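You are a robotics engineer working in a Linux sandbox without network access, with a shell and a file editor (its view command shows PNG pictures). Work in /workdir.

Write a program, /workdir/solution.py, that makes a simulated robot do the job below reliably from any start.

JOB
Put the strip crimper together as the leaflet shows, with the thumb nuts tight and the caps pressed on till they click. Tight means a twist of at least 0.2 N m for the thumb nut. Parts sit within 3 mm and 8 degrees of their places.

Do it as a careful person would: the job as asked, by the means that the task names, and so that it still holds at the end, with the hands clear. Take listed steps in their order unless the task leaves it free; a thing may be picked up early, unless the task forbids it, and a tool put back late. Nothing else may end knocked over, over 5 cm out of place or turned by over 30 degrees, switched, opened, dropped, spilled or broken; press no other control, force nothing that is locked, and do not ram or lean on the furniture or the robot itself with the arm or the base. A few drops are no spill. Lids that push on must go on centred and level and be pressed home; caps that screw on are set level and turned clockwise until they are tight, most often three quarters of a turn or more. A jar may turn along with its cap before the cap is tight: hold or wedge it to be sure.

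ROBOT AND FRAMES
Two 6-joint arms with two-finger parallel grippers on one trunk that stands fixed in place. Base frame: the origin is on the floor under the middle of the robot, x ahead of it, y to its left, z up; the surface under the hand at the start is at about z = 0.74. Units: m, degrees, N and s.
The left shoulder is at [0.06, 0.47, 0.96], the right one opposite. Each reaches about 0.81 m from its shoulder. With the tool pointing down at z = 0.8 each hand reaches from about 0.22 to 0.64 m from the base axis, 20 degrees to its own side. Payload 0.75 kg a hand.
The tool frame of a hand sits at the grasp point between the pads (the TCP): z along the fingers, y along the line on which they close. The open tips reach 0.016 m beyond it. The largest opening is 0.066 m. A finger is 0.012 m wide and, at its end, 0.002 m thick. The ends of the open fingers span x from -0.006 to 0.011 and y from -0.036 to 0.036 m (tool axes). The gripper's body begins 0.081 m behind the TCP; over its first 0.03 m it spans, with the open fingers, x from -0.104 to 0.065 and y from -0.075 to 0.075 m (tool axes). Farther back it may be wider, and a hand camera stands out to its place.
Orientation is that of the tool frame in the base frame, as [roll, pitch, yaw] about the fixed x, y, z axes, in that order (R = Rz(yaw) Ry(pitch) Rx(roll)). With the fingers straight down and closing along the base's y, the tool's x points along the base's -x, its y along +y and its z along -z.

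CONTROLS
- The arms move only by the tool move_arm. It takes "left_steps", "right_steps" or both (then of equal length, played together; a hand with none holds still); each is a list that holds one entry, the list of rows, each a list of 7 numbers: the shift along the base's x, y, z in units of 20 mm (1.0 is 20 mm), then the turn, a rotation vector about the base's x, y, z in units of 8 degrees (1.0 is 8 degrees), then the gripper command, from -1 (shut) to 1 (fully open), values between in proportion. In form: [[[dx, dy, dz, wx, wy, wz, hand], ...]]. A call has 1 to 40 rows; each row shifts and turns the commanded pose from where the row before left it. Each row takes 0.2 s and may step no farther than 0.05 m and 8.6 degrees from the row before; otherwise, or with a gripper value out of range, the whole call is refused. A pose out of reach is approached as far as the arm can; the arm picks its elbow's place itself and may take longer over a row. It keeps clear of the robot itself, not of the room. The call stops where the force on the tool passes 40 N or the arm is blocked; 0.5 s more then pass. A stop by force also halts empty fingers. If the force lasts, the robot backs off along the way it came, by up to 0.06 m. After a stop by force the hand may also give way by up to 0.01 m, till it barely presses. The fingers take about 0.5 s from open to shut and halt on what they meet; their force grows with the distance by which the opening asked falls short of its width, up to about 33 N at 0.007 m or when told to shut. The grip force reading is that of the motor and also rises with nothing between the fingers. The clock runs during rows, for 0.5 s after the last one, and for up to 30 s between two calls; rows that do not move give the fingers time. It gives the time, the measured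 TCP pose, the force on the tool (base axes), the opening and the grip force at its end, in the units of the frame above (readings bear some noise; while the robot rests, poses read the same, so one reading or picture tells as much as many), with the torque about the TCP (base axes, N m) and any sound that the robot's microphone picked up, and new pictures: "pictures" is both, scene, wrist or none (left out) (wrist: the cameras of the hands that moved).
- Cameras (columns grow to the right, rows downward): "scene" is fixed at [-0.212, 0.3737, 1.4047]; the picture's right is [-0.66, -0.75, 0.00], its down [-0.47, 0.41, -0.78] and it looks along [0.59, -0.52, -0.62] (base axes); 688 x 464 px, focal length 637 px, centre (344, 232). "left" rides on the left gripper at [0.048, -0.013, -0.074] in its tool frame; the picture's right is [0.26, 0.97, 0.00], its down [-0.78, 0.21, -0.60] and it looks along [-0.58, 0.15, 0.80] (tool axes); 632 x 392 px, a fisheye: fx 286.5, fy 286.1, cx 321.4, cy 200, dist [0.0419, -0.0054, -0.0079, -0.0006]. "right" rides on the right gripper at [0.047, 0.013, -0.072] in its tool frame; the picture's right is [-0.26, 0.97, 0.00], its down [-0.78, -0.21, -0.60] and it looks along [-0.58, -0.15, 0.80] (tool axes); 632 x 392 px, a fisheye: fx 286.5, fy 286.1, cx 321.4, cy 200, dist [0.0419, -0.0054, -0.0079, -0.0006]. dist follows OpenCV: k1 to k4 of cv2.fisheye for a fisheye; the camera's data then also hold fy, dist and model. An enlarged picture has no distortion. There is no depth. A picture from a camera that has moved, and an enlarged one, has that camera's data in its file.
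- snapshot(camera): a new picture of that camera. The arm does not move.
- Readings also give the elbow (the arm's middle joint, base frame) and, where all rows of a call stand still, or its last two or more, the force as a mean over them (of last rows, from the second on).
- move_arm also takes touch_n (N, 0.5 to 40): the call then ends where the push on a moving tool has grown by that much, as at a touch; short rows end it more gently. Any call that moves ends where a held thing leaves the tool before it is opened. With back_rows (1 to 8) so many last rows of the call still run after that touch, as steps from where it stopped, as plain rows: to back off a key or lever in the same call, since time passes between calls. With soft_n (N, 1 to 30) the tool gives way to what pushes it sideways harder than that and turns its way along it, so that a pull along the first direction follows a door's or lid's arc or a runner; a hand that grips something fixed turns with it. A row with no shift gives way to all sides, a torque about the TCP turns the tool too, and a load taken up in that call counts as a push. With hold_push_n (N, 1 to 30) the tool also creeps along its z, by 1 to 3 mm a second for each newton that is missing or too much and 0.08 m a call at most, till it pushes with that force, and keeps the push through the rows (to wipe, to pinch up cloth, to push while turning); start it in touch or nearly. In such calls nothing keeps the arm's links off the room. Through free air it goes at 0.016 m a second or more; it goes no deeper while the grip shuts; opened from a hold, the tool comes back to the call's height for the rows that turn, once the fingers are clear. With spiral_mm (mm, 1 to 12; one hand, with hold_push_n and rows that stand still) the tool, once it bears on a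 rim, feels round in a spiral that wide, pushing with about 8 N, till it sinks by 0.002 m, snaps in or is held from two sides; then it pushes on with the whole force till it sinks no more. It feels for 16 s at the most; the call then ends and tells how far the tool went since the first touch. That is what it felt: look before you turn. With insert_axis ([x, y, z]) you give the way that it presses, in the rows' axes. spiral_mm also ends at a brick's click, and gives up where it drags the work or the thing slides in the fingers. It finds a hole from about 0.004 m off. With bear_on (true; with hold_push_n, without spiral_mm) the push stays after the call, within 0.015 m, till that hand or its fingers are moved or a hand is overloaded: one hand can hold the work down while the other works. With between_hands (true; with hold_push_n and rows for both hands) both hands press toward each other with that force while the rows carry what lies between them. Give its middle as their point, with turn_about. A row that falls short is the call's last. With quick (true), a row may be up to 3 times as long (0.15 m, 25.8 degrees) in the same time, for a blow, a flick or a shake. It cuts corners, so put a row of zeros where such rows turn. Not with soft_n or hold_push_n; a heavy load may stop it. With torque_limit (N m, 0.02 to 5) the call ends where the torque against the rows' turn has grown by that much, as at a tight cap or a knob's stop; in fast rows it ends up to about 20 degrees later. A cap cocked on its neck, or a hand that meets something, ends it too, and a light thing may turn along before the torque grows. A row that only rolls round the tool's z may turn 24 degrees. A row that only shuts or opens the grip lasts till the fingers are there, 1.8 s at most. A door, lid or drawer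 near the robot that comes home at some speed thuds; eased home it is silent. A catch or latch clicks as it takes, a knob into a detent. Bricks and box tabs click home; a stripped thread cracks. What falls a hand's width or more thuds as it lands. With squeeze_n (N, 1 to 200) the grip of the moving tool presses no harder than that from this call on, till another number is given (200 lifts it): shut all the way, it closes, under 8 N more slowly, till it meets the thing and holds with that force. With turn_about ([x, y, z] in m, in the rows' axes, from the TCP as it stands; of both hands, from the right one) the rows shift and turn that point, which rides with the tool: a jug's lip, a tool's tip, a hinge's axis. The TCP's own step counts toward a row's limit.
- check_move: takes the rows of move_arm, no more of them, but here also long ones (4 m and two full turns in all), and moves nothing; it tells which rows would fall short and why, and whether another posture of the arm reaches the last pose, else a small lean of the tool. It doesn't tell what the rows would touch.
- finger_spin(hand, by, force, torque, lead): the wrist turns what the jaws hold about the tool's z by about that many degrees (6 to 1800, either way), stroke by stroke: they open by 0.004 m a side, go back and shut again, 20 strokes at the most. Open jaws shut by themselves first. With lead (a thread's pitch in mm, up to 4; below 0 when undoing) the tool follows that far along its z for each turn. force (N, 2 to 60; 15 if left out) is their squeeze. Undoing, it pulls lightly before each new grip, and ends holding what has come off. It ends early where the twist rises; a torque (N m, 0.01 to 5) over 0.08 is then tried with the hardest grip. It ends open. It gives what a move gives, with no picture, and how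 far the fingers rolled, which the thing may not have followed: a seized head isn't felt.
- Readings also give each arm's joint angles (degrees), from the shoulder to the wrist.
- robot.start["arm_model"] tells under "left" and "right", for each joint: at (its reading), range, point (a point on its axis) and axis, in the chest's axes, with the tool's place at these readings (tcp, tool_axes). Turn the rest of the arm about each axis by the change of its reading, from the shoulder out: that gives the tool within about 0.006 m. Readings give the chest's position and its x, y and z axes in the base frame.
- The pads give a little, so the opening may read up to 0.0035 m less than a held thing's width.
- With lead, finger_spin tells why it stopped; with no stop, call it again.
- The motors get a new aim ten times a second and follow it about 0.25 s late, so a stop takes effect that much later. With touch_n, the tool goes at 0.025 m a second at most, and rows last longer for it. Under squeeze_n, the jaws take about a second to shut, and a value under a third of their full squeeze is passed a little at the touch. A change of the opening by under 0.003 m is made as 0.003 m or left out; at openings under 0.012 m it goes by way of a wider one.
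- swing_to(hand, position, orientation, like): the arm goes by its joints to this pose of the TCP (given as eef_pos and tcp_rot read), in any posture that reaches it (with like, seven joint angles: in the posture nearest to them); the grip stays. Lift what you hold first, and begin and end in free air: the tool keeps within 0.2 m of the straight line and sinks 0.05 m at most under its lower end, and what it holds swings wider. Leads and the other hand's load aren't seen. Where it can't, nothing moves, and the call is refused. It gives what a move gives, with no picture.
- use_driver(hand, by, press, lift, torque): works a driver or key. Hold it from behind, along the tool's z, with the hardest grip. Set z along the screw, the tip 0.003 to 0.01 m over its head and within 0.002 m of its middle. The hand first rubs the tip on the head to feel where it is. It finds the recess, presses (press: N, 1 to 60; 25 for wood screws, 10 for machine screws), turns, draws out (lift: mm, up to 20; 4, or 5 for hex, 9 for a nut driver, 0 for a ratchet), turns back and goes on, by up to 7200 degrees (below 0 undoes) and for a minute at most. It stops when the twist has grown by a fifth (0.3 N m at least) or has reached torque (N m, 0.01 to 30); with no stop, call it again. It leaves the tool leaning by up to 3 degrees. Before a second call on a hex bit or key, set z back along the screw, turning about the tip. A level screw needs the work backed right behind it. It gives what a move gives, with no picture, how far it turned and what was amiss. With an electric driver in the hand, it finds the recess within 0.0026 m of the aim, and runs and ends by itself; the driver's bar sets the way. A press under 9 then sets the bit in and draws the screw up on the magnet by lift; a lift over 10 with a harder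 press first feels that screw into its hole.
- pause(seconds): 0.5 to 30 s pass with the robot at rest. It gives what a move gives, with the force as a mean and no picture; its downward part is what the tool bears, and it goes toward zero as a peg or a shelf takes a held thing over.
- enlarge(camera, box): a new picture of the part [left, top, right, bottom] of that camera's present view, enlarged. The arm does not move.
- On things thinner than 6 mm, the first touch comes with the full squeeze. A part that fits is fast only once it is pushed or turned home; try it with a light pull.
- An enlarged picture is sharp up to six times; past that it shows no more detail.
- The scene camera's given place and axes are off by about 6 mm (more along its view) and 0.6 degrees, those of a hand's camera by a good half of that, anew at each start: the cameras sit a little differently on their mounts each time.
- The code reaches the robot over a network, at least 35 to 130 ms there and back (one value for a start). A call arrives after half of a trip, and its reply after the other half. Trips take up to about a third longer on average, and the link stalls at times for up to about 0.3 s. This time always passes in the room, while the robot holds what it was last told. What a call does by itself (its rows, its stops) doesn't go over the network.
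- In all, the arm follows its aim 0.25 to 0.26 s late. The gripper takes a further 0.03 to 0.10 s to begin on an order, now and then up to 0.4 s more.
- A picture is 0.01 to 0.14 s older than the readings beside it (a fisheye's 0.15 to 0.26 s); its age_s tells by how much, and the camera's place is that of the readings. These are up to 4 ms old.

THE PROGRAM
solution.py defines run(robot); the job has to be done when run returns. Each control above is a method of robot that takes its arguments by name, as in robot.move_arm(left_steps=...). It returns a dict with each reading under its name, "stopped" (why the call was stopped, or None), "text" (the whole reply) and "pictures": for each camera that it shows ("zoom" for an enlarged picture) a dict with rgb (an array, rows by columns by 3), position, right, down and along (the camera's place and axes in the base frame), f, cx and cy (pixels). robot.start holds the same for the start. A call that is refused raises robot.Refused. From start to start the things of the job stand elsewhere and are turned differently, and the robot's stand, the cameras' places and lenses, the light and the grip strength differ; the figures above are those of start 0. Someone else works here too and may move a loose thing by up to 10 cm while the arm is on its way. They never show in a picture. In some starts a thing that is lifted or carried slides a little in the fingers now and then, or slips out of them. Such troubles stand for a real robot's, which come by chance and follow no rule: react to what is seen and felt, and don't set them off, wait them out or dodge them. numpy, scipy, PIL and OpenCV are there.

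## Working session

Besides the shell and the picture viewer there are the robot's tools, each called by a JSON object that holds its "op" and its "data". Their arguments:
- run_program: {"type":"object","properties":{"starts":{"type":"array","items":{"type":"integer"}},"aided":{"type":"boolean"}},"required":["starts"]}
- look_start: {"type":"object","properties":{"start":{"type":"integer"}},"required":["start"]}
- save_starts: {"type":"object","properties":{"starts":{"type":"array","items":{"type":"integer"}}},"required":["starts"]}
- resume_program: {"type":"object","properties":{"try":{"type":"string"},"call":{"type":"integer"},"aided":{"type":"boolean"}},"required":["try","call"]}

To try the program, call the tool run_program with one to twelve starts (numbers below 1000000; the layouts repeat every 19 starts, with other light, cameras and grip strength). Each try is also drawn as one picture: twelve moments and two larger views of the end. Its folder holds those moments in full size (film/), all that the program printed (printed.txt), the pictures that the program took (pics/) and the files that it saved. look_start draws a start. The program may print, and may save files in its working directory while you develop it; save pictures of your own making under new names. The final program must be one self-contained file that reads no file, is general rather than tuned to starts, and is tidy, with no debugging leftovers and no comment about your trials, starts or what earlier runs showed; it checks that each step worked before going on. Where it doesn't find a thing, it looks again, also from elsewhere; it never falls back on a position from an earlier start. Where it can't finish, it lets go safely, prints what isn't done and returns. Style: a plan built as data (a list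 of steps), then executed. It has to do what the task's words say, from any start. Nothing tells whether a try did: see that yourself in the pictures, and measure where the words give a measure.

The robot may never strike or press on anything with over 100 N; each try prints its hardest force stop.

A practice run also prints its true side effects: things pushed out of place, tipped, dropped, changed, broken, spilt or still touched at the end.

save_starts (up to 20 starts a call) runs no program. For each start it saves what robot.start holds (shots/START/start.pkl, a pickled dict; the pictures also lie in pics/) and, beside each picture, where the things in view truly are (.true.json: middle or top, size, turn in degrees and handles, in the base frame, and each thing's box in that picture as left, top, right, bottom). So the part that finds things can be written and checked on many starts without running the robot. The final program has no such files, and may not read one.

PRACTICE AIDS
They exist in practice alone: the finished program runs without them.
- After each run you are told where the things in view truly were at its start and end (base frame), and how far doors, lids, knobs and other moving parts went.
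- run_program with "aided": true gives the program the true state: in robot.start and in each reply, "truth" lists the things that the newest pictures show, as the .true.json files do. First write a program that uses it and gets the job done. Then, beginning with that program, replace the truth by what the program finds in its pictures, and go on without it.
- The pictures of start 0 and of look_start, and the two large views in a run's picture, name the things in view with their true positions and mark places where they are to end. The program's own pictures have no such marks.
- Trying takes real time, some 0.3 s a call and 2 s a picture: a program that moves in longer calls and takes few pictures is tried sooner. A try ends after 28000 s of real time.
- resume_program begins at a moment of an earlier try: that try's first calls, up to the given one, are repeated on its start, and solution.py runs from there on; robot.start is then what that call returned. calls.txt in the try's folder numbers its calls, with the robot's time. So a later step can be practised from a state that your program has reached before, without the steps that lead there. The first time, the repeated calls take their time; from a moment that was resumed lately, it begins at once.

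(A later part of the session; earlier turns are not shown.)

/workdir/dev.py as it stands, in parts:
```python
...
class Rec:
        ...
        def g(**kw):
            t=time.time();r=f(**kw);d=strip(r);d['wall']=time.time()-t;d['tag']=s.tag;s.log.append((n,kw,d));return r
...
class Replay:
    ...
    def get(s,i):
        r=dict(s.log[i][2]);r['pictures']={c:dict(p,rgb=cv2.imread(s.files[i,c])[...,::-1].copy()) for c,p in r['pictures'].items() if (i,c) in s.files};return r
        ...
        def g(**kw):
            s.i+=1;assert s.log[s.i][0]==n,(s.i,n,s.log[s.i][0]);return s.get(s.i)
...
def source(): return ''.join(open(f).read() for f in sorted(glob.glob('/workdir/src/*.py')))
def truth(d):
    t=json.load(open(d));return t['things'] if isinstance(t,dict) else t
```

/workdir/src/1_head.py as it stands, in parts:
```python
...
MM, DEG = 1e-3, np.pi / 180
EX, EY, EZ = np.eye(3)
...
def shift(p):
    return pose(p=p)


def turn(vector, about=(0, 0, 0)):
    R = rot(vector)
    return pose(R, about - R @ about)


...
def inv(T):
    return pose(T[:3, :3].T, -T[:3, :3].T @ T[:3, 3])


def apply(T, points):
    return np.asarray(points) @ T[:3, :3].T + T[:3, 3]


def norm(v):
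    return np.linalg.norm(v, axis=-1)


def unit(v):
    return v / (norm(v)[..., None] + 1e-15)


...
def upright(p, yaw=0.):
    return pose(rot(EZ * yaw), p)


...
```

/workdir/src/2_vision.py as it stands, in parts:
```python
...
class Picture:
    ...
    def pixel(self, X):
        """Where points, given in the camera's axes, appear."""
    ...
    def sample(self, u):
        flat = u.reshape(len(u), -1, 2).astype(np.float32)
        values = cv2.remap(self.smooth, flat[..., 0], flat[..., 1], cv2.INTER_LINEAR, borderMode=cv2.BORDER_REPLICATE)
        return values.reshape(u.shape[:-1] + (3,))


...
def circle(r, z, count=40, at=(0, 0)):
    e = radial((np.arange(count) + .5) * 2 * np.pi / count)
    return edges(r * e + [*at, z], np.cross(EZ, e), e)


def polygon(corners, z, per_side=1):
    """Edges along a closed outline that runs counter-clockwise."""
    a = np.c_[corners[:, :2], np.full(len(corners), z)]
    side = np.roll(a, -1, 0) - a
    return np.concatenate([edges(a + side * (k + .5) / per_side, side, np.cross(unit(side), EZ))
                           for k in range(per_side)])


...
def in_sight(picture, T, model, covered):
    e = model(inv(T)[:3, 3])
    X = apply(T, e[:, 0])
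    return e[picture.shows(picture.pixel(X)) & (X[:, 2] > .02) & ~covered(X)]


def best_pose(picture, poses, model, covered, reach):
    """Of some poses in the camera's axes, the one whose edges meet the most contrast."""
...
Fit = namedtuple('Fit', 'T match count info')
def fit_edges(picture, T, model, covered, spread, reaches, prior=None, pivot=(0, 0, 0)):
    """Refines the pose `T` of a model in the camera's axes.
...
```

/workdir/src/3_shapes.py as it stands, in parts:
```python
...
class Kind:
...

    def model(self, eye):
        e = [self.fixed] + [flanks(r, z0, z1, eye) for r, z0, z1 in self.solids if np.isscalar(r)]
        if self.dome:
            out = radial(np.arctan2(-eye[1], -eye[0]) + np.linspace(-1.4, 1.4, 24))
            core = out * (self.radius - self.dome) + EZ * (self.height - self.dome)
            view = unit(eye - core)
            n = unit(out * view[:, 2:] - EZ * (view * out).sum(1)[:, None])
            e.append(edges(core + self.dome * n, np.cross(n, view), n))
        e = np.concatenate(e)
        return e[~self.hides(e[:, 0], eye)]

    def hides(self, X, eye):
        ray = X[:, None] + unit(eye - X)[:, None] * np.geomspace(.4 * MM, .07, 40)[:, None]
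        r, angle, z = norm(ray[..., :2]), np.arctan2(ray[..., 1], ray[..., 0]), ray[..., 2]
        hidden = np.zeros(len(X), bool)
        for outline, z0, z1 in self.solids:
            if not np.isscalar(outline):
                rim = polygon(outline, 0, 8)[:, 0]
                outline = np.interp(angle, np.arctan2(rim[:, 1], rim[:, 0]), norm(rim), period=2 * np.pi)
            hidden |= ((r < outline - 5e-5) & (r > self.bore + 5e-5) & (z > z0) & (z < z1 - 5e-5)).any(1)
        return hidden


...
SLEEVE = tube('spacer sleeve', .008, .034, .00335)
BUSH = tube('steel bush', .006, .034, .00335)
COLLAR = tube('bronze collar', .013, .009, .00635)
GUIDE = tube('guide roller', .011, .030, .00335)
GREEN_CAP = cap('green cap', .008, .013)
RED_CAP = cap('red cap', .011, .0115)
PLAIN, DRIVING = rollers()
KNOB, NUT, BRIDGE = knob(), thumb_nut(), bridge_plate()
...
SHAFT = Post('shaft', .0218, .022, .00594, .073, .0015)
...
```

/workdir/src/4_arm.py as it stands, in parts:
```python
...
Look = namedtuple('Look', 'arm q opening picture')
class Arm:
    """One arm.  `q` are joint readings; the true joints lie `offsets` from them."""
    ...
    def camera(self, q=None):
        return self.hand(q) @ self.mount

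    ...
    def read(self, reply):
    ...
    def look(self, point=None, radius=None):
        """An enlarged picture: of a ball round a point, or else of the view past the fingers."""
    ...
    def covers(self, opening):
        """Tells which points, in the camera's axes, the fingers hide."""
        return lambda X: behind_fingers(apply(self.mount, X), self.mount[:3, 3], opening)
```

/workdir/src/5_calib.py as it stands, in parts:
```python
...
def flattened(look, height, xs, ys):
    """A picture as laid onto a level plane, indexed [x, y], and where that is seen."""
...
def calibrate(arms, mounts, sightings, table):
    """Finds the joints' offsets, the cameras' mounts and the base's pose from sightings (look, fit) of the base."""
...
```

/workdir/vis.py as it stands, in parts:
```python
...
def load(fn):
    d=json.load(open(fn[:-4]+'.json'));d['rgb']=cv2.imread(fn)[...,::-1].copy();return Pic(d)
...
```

View /workdir/tmp/m.png

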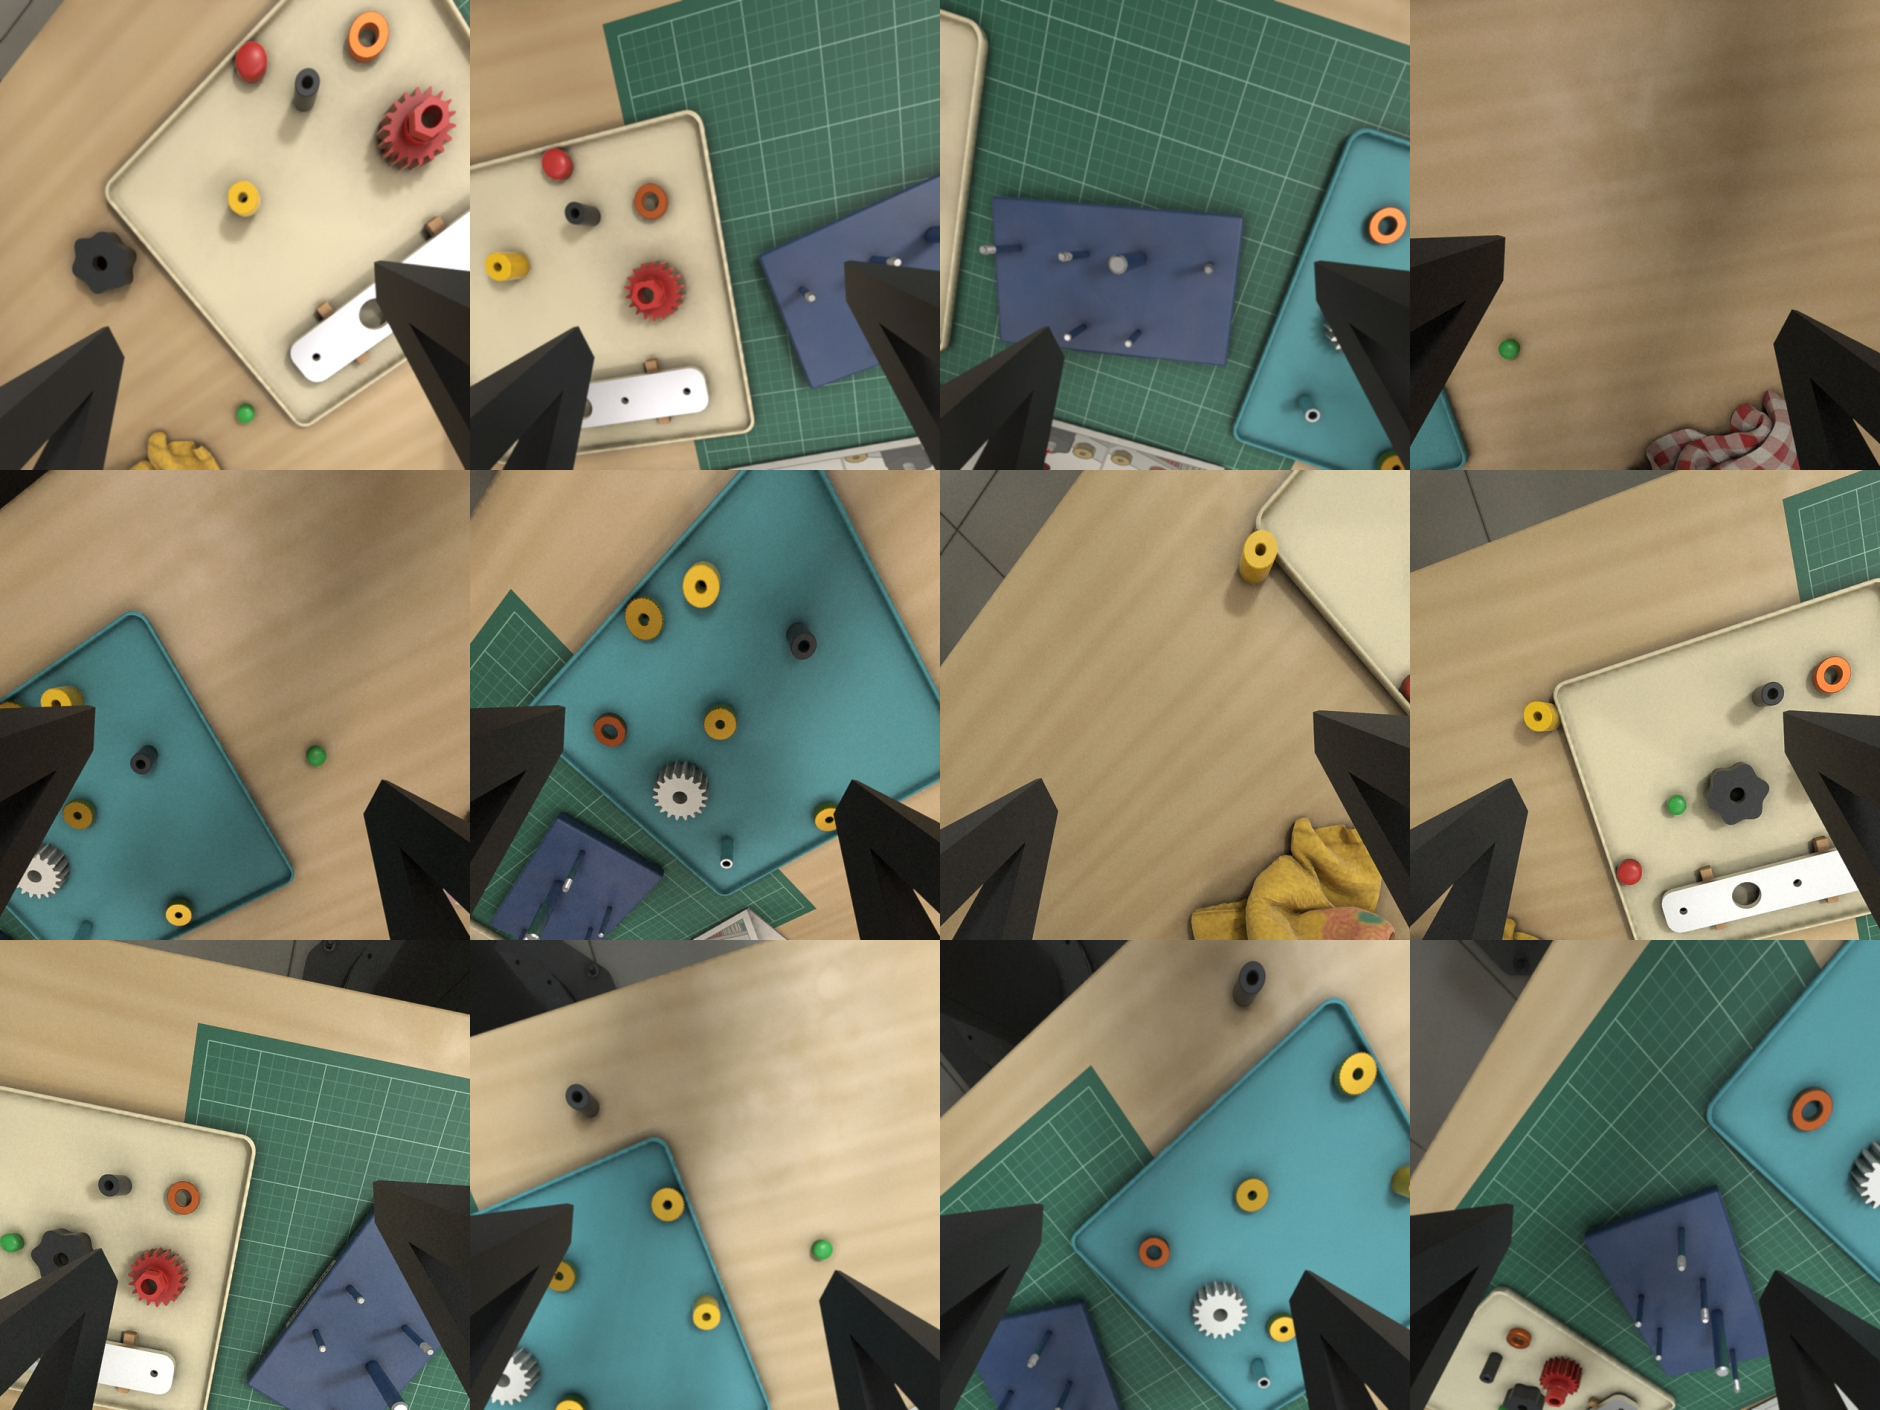

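```bash
cd /workdir && cat > t12.py <<'E'
import dev,pickle,sys;exec(dev.source())
NAMES={'steel bush':BUSH,'bronze collar':COLLAR,'spacer sleeve':SLEEVE,'guide roller':GUIDE,'plain fluted roller':PLAIN,'driving roller':DRIVING,'bridge plate':BRIDGE,'turning knob':KNOB,'guide cap':GREEN_CAP,'thumb nut':NUT,'axle cap':RED_CAP}
def session(s):
    D=pickle.load(open('tmp/cal.pkl','rb'))[s];rb=dev.Replay(f'runs/011_start{s}');arms={k:Arm(rb,k) for k in('right','left')};looks=[]
    base=calibrate(list(arms.values()),[Fit(T,1,1,i) for T,i in D['M']],[(Look(arms[a],q,0,None),Fit(T,1,1,i)) for a,q,T,i in D['S']],.74)
    for i,(n,kw,r) in enumerate(rb.log):
        if n=='enlarge' and r['tag']:
            a=arms[kw['camera']];a.read(rb.log[i-1][2]);rb.i=i-1;looks.append(a.look())
    th={(t['name'],tuple(t['centre'])):t for c in('scene','left','right') for t in dev.truth(f'shots/{s}/pics/000_{c}.true.json')}
    d=base[:3,3]-[*D['tb']['centre'][:2],.756];parts=[(NAMES[t['name']],upright(np.array(t['centre'])+d-EZ*t['size'][2]/2,t['yaw']*DEG)) for t in th.values() if t['name'] in NAMES]
    return arms,base,looks,parts
if __name__=='__main__':
  C={}
  for s in(2,3,5,6,11,16):
    arms,base,looks,parts=session(s)
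    for l in looks:
        cov=l.arm.covers(l.opening);cam=l.arm.camera(l.q)
        for k,T in parts:
            T=inv(cam)@T;e=in_sight(l.picture,T,k.model,cov)
            if len(e)<.7*len(k.model(inv(T)[:3,3])):continue
            T=best_pose(l.picture,[T@shift([x*MM,y*MM,0]) for x in(-6,-3,0,3,6) for y in(-6,-3,0,3,6)],lambda eye:e,nothing,4)
            f=fit_edges(l.picture,T,k.model,cov,[.005,.005,.1,.005,.005,.002],(5,3,2))
            r={PLAIN:.012,DRIVING:.0082,KNOB:.013,BRIDGE:.016}.get(k,(k.bore+k.radius)/2)
            v=l.picture.sample(l.picture.pixel(apply(f.T,circle(r,k.height,24,(.0218*(k is BRIDGE),0))[:,0]))[None])[0];v=np.log(v+10).mean(0)
            C.setdefault(k.name,[]).append([v[0]-v[1],v[2]-v[1],v.mean(),f.match,norm((inv(T)@f.T)[:3,3])*1e3])
  for n,v in C.items():
    v=np.array(v);g=v[v[:,3]>.55];print(f'{n:15s}',len(v),len(g),*[np.percentile(g[:,i],[0,5,50,95,100]).round(2) for i in range(3)],np.percentile(v[:,3],[10,50]).round(2))
E
time python3 t12.py
```

```text
guide roller    28 28 [0.12 0.13 0.2  0.24 0.27] [-1.39 -1.37 -1.03 -0.83 -0.78] [4.58 4.7  4.85 5.05 5.08] [0.71 0.79]
bronze collar   54 54 [0.41 0.44 0.6  0.68 0.7 ] [-0.61 -0.61 -0.56 -0.45 -0.29] [4.07 4.17 4.42 5.05 5.13] [0.65 0.81]
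spacer sleeve   33 33 [-0.08 -0.08  0.01  0.08  0.1 ] [-0.18 -0.11 -0.01  0.06  0.08] [3.91 3.99 4.27 4.49 4.55] [0.78 0.84]
bridge plate    23 23 [-0.06 -0.05  0.02  0.09  0.1 ] [-0.11 -0.08 -0.03  0.02  0.04] [4.64 4.65 4.9  5.55 5.57] [0.92 0.97]
knob            17 17 [-0.09 -0.09 -0.    0.07  0.08] [-0.05 -0.03  0.01  0.09  0.09] [3.83 3.98 4.14 4.38 4.43] [0.83 0.92]
green cap       34 32 [-0.86 -0.82 -0.67 -0.49 -0.45] [-0.71 -0.67 -0.59 -0.52 -0.48] [4.27 4.35 4.62 4.77 4.85] [0.66 0.83]
driving roller  28 28 [0.64 0.7  0.87 1.01 1.03] [-0.15 -0.13 -0.08  0.02  0.04] [4.32 4.34 4.51 4.85 4.99] [0.79 0.87]
thumb nut       18 18 [0.07 0.07 0.24 0.31 0.31] [-1.03 -1.03 -0.98 -0.58 -0.35] [4.43 4.46 4.63 5.27 5.27] [0.67 0.74]
steel bush      16 16 [-0.15 -0.1  -0.04  0.01  0.01] [-0.08 -0.04 -0.    0.02  0.03] [4.89 4.89 5.24 5.45 5.45] [0.8  0.86]
plain roller    23 23 [-0.06 -0.05  0.01  0.08  0.08] [-0.08 -0.08 -0.04 -0.01  0.03] [4.95 5.06 5.34 5.52 5.56] [0.93 0.97]
real	0m17.536s
user	0m16.992s
sys	0m0.197s
```

```bash
cd /workdir && python3 - <<'E'
s=open('src/3_shapes.py').read()
s=s.replace("""                rim = polygon(outline, 0, 8)[:, 0]
                outline = np.interp(angle, np.arctan2(rim[:, 1], rim[:, 0]), norm(rim), period=2 * np.pi)
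""","""                outline = outline[np.round(angle / DEG * 2).astype(int)]
""")
s=s.replace("""    def model(self, eye):
""","""    def __post_init__(self):
        def radii(outline):
            rim = polygon(outline, 0, 40)[:, 0]
            return np.interp(np.arange(720) * DEG / 2, np.arctan2(rim[:, 1], rim[:, 0]), norm(rim), period=2 * np.pi)
        self.solids = [(r if np.isscalar(r) else radii(r), z0, z1) for r, z0, z1 in self.solids]

    def model(self, eye):
""")
open('src/3_shapes.py','w').write(s)
E
cat > src/6_detect.py <<'E'
# --------------------------------------------------------------------------------------- finding parts

# What each kind shows from above: the rings on its top, and the colour of the band between two radii as ranges of
# log(red / green), log(blue / green) and log(brightness).
Looks = namedtuple('Looks', 'rings band colour')
BLACK, PALE = ((-.22, .22), (-.28, .22), (0, 4.75)), ((-.25, .2), (-.17, .2), (4.35, 9))
RED = (.45, 2), (-.28, .2), (0, 9)
LOOKS = {
    SLEEVE: Looks((3.6, 7.8), (4.5, 7), BLACK),
    KNOB: Looks((6.3,), (8, 18), BLACK),
    BUSH: Looks((3.7, 5.7), (4.2, 5.2), ((-.4, .25), (-.2, .2), (4.1, 9))),
    PLAIN: Looks((6.3,), (8, 17), PALE),
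    BRIDGE: Looks((12.4,), (14, 18), PALE),
    COLLAR: Looks((6.7, 12.7), (8, 11.5), ((.25, .9), (-.85, -.15), (0, 9))),
    GUIDE: Looks((3.6, 10.8), (5, 9.5), ((0, .4), (-1.9, -.55), (0, 9))),
    NUT: Looks((3.7, 12.5), (5, 11), ((-.08, .45), (-1.4, -.15), (0, 9))),
    GREEN_CAP: Looks((7.9,), (0, 6), ((-1.5, -.3), (-1.2, -.3), (0, 9))),
    RED_CAP: Looks((10.9,), (0, 9), RED),
    DRIVING: Looks((6.3,), (7.3, 9), RED),
}
CELL = MM
SURFACES = 2 * MM       # trays and mats lie about this much, give or take as much, above the table


@dataclass(eq=False)
class Part:
    kind: Kind
    T: np.ndarray
    match: float = 1.

    @property
    def middle(self):
        return apply(self.T, EZ * self.kind.height / 2)


def footprint(look, height):
    """The ranges of x and y that a picture shows on a level plane."""
    camera, picture = look.arm.camera(look.q), look.picture
    corners = np.c_[(np.array([[0, 0], [0, 1], [1, 0], [1, 1]]) * picture.size - picture.centre) / picture.focal, [1] * 4]
    rays = unit(corners @ camera[:3, :3].T)
    hits = camera[:2, 3] + rays[:, :2] * ((camera[2, 3] - height) / np.maximum(-rays[:, 2], .5))[:, None]
    return (np.arange(low, high, CELL) for low, high in zip(hits.min(0), hits.max(0)))


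def edge_field(rgb):
    """Colour edges as complex numbers: the square of their contrast, at twice the angle of their normal."""
    logs = np.log(rgb + 20)
    return ((cv2.Sobel(logs, -1, 0, 1) + 1j * cv2.Sobel(logs, -1, 1, 0)) ** 2).mean(2) / 64


def ring_kernel(inner, outer):
    half = int(outer) + 2
    at = np.add.outer(np.arange(-half, half + 1), 1j * np.arange(-half, half + 1))
    weight = np.clip(abs(at) - inner + 1, 0, 1) * np.clip(outer - abs(at) + 1, 0, 1)
    return weight / weight.sum() * np.exp(2j * np.angle(at))


def fit_part(look, kind, T, spread, covered=None, reaches=(10, 6, 4, 3, 2), turned=None):
    """Fits a part near the pose `T` in the room; it may be `turned` by that much either way."""
    camera, covered = look.arm.camera(look.q), covered or look.arm.covers(look.opening)
    T, middle = inv(camera) @ T, EZ * kind.height / 2
    if kind.period and turned:
        turns = np.arange(-turned, turned, min(kind.period / 8, 3 * DEG))
        T = best_pose(look.picture, [T @ turn(EZ * angle) for angle in turns], kind.model, covered, reaches[0] * .6)
    fit = fit_edges(look.picture, T, kind.model, covered, spread, reaches, pivot=middle)
    return fit._replace(T=camera @ fit.T)


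def spot(look, table, kinds=LOOKS):
    """The parts that stand upright in a picture."""
    eye, plane = look.arm.camera(look.q)[:3, 3], table + .02
    xs, ys = footprint(look, plane)
    rgb, seen = flattened(look, plane, xs, ys)
    field = edge_field(rgb)
    field = (field / (abs(field) + .02 ** 2) * seen).astype(np.complex64)
    logs = np.log(rgb + 10)
    shades = logs[..., 0] - logs[..., 1], logs[..., 2] - logs[..., 1], logs.mean(2)
    found = []
    for kind in kinds:
        rings, band, colour = LOOKS[kind]
        foot = table + SURFACES + (.011 if kind is BRIDGE else 0)
        top = foot + kind.height - kind.dome
        scale = (eye[2] - plane) / (eye[2] - top)
        right_colour = np.all([(shade > low) & (shade < high) for shade, (low, high) in zip(shades, colour)], 0)
        share = cv2.filter2D(np.float32(right_colour & seen), -1, abs(ring_kernel(*np.multiply(band, scale))))
        if share.max() < .6:
            continue
        kernels = [ring_kernel(r * scale, r * scale) for r in rings]
        roundness = np.min([cv2.filter2D(field.real, -1, k.real) + cv2.filter2D(field.imag, -1, k.imag)
                            for k in kernels], 0)
        score = roundness * share * (share > .6)
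        peaks = np.argwhere((score > .33) & (score == cv2.dilate(score, np.ones((15, 15)))))
        for i, j in sorted(peaks, key=lambda peak: -score[tuple(peak)])[:5]:
            centre = eye[:2] + (np.array([xs[i], ys[j]]) - eye[:2]) / scale
            T = upright([*centre, foot])
            if kind is BRIDGE:
                turns = [T @ turn(EZ * angle) @ shift(-EX * SHAFT.x) for angle in np.arange(0, 360, 2) * DEG]
                camera = look.arm.camera(look.q)
                T = camera @ best_pose(look.picture, [inv(camera) @ T for T in turns], kind.model,
                                       look.arm.covers(look.opening), 5)
            fit = fit_part(look, kind, T, [.4 * DEG, .4 * DEG, 5 * DEG, .004, .004, .003], reaches=(6, 4, 3, 2),
                           turned=kind.period / 2 if kind is not BRIDGE else None)
            if fit.match > .55 and abs(fit.T[2, 3] - foot) < .009:
                found.append(Part(kind, fit.T, fit.match * score[i, j] ** .5))
    return distinct(found)


def distinct(parts):
    """Of sightings that stand in each other's place, the best."""
    kept = []
    for part in sorted(parts, key=lambda part: -part.match):
        if all(norm((part.middle - other.middle)[:2]) > .8 * (part.kind.radius + other.kind.radius) for other in kept):
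            kept.append(part)
    return kept


E
cat > t13.py <<'E'
from t12 import *
import time
ims=[]
for s in(2,3,5,6,11,16):
    arms,base,looks,parts=session(s);t=time.time();F=[spot(l,.74) for l in looks[:6]];found=distinct(sum(F,[]));t=time.time()-t
    miss=[k.name for k,T in parts if not any(p.kind is k and norm((p.T-T)[:2,3])<.012 for p in found)]
    extra=[(p.kind.name,p.T[:2,3].round(2),round(float(p.match),2)) for p in found if not any(p.kind is k and norm((p.T-T)[:2,3])<.012 for k,T in parts)]
    print(s,round(t,1),len(found),'min',round(min(p.match for p in found),2),'miss',miss,'extra',extra)
    if s in(2,16):
        xs,ys=np.arange(.2,.75,CELL),np.arange(-.8,.42,CELL);acc=np.zeros((len(xs),len(ys),3));best=np.full(acc.shape[:2],9.)
        for l in looks:
            rgb,seen=flattened(l,.744,xs,ys);c=l.arm.camera(l.q)[:3,3];d=np.hypot(xs[:,None]-c[0],ys[None]-c[1])/(c[2]-.74);m=seen&(d<best);acc[m]=rgb[m];best[m]=d[m]
        im=acc[::-1,::-1,::-1].astype(np.uint8).copy()
        for p in found:cv2.putText(im,p.kind.name[:5],(int((ys[-1]-p.T[1,3])/CELL),int((xs[-1]-p.T[0,3])/CELL)-12),0,.45,(0,0,0),1)
        for x in np.arange(.3,.75,.1):cv2.putText(im,f'-{x:.1f}',(0,int((xs[-1]-x)/CELL)+4),0,.5,(0,0,255),1)
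        ims.append(im)
cv2.imwrite('tmp/m.png',np.vstack(ims))
E
python3 t13.py
```

```text
2 5.6 19 min 0.38 miss [] extra [('red cap', array([ 0.53, -0.49]), 0.93), ('thumb nut', array([0.55, 0.11]), 0.54), ('steel bush', array([ 0.56, -0.4 ]), 0.41), ('steel bush', array([0.52, 0.02]), 0.38)]
3 6.8 15 min 0.71 miss ['bridge plate', 'thumb nut'] extra [('red cap', array([ 0.47, -0.62]), 0.98), ('steel bush', array([ 0.56, -0.06]), 0.71)]
5 10.0 19 min 0.37 miss [] extra [('thumb nut', array([0.47, 0.07]), 0.92), ('red cap', array([ 0.27, -0.67]), 0.83), ('red cap', array([0.58, 0.36]), 0.39), ('steel bush', array([ 0.59, -0.08]), 0.37)]
6 6.7 20 min 0.37 miss [] extra [('red cap', array([ 0.46, -0.54]), 0.93), ('steel bush', array([ 0.48, -0.08]), 0.39), ('red cap', array([ 0.44, -0.34]), 0.38), ('steel bush', array([ 0.48, -0.21]), 0.38), ('steel bush', array([ 0.48, -0.2 ]), 0.37)]
11 6.4 22 min 0.35 miss [] extra [('red cap', array([ 0.44, -0.54]), 0.98), ('thumb nut', array([0.55, 0.14]), 0.89), ('steel bush', array([ 0.49, -0.1 ]), 0.45), ('steel bush', array([0.56, 0.08]), 0.36), ('steel bush', array([ 0.6 , -0.31]), 0.36), ('steel bush', array([ 0.47, -0.18]), 0.36), ('steel bush', array([ 0.53, -0.29]), 0.35)]
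16 3.8 19 min 0.33 miss ['bridge plate'] extra [('thumb nut', array([ 0.53, -0.03]), 0.93), ('red cap', array([ 0.32, -0.56]), 0.87), ('bridge plate', array([ 0.61, -0.27]), 0.52), ('bridge plate', array([ 0.6, -0.2]), 0.38), ('steel bush', array([ 0.43, -0.16]), 0.33)]
```

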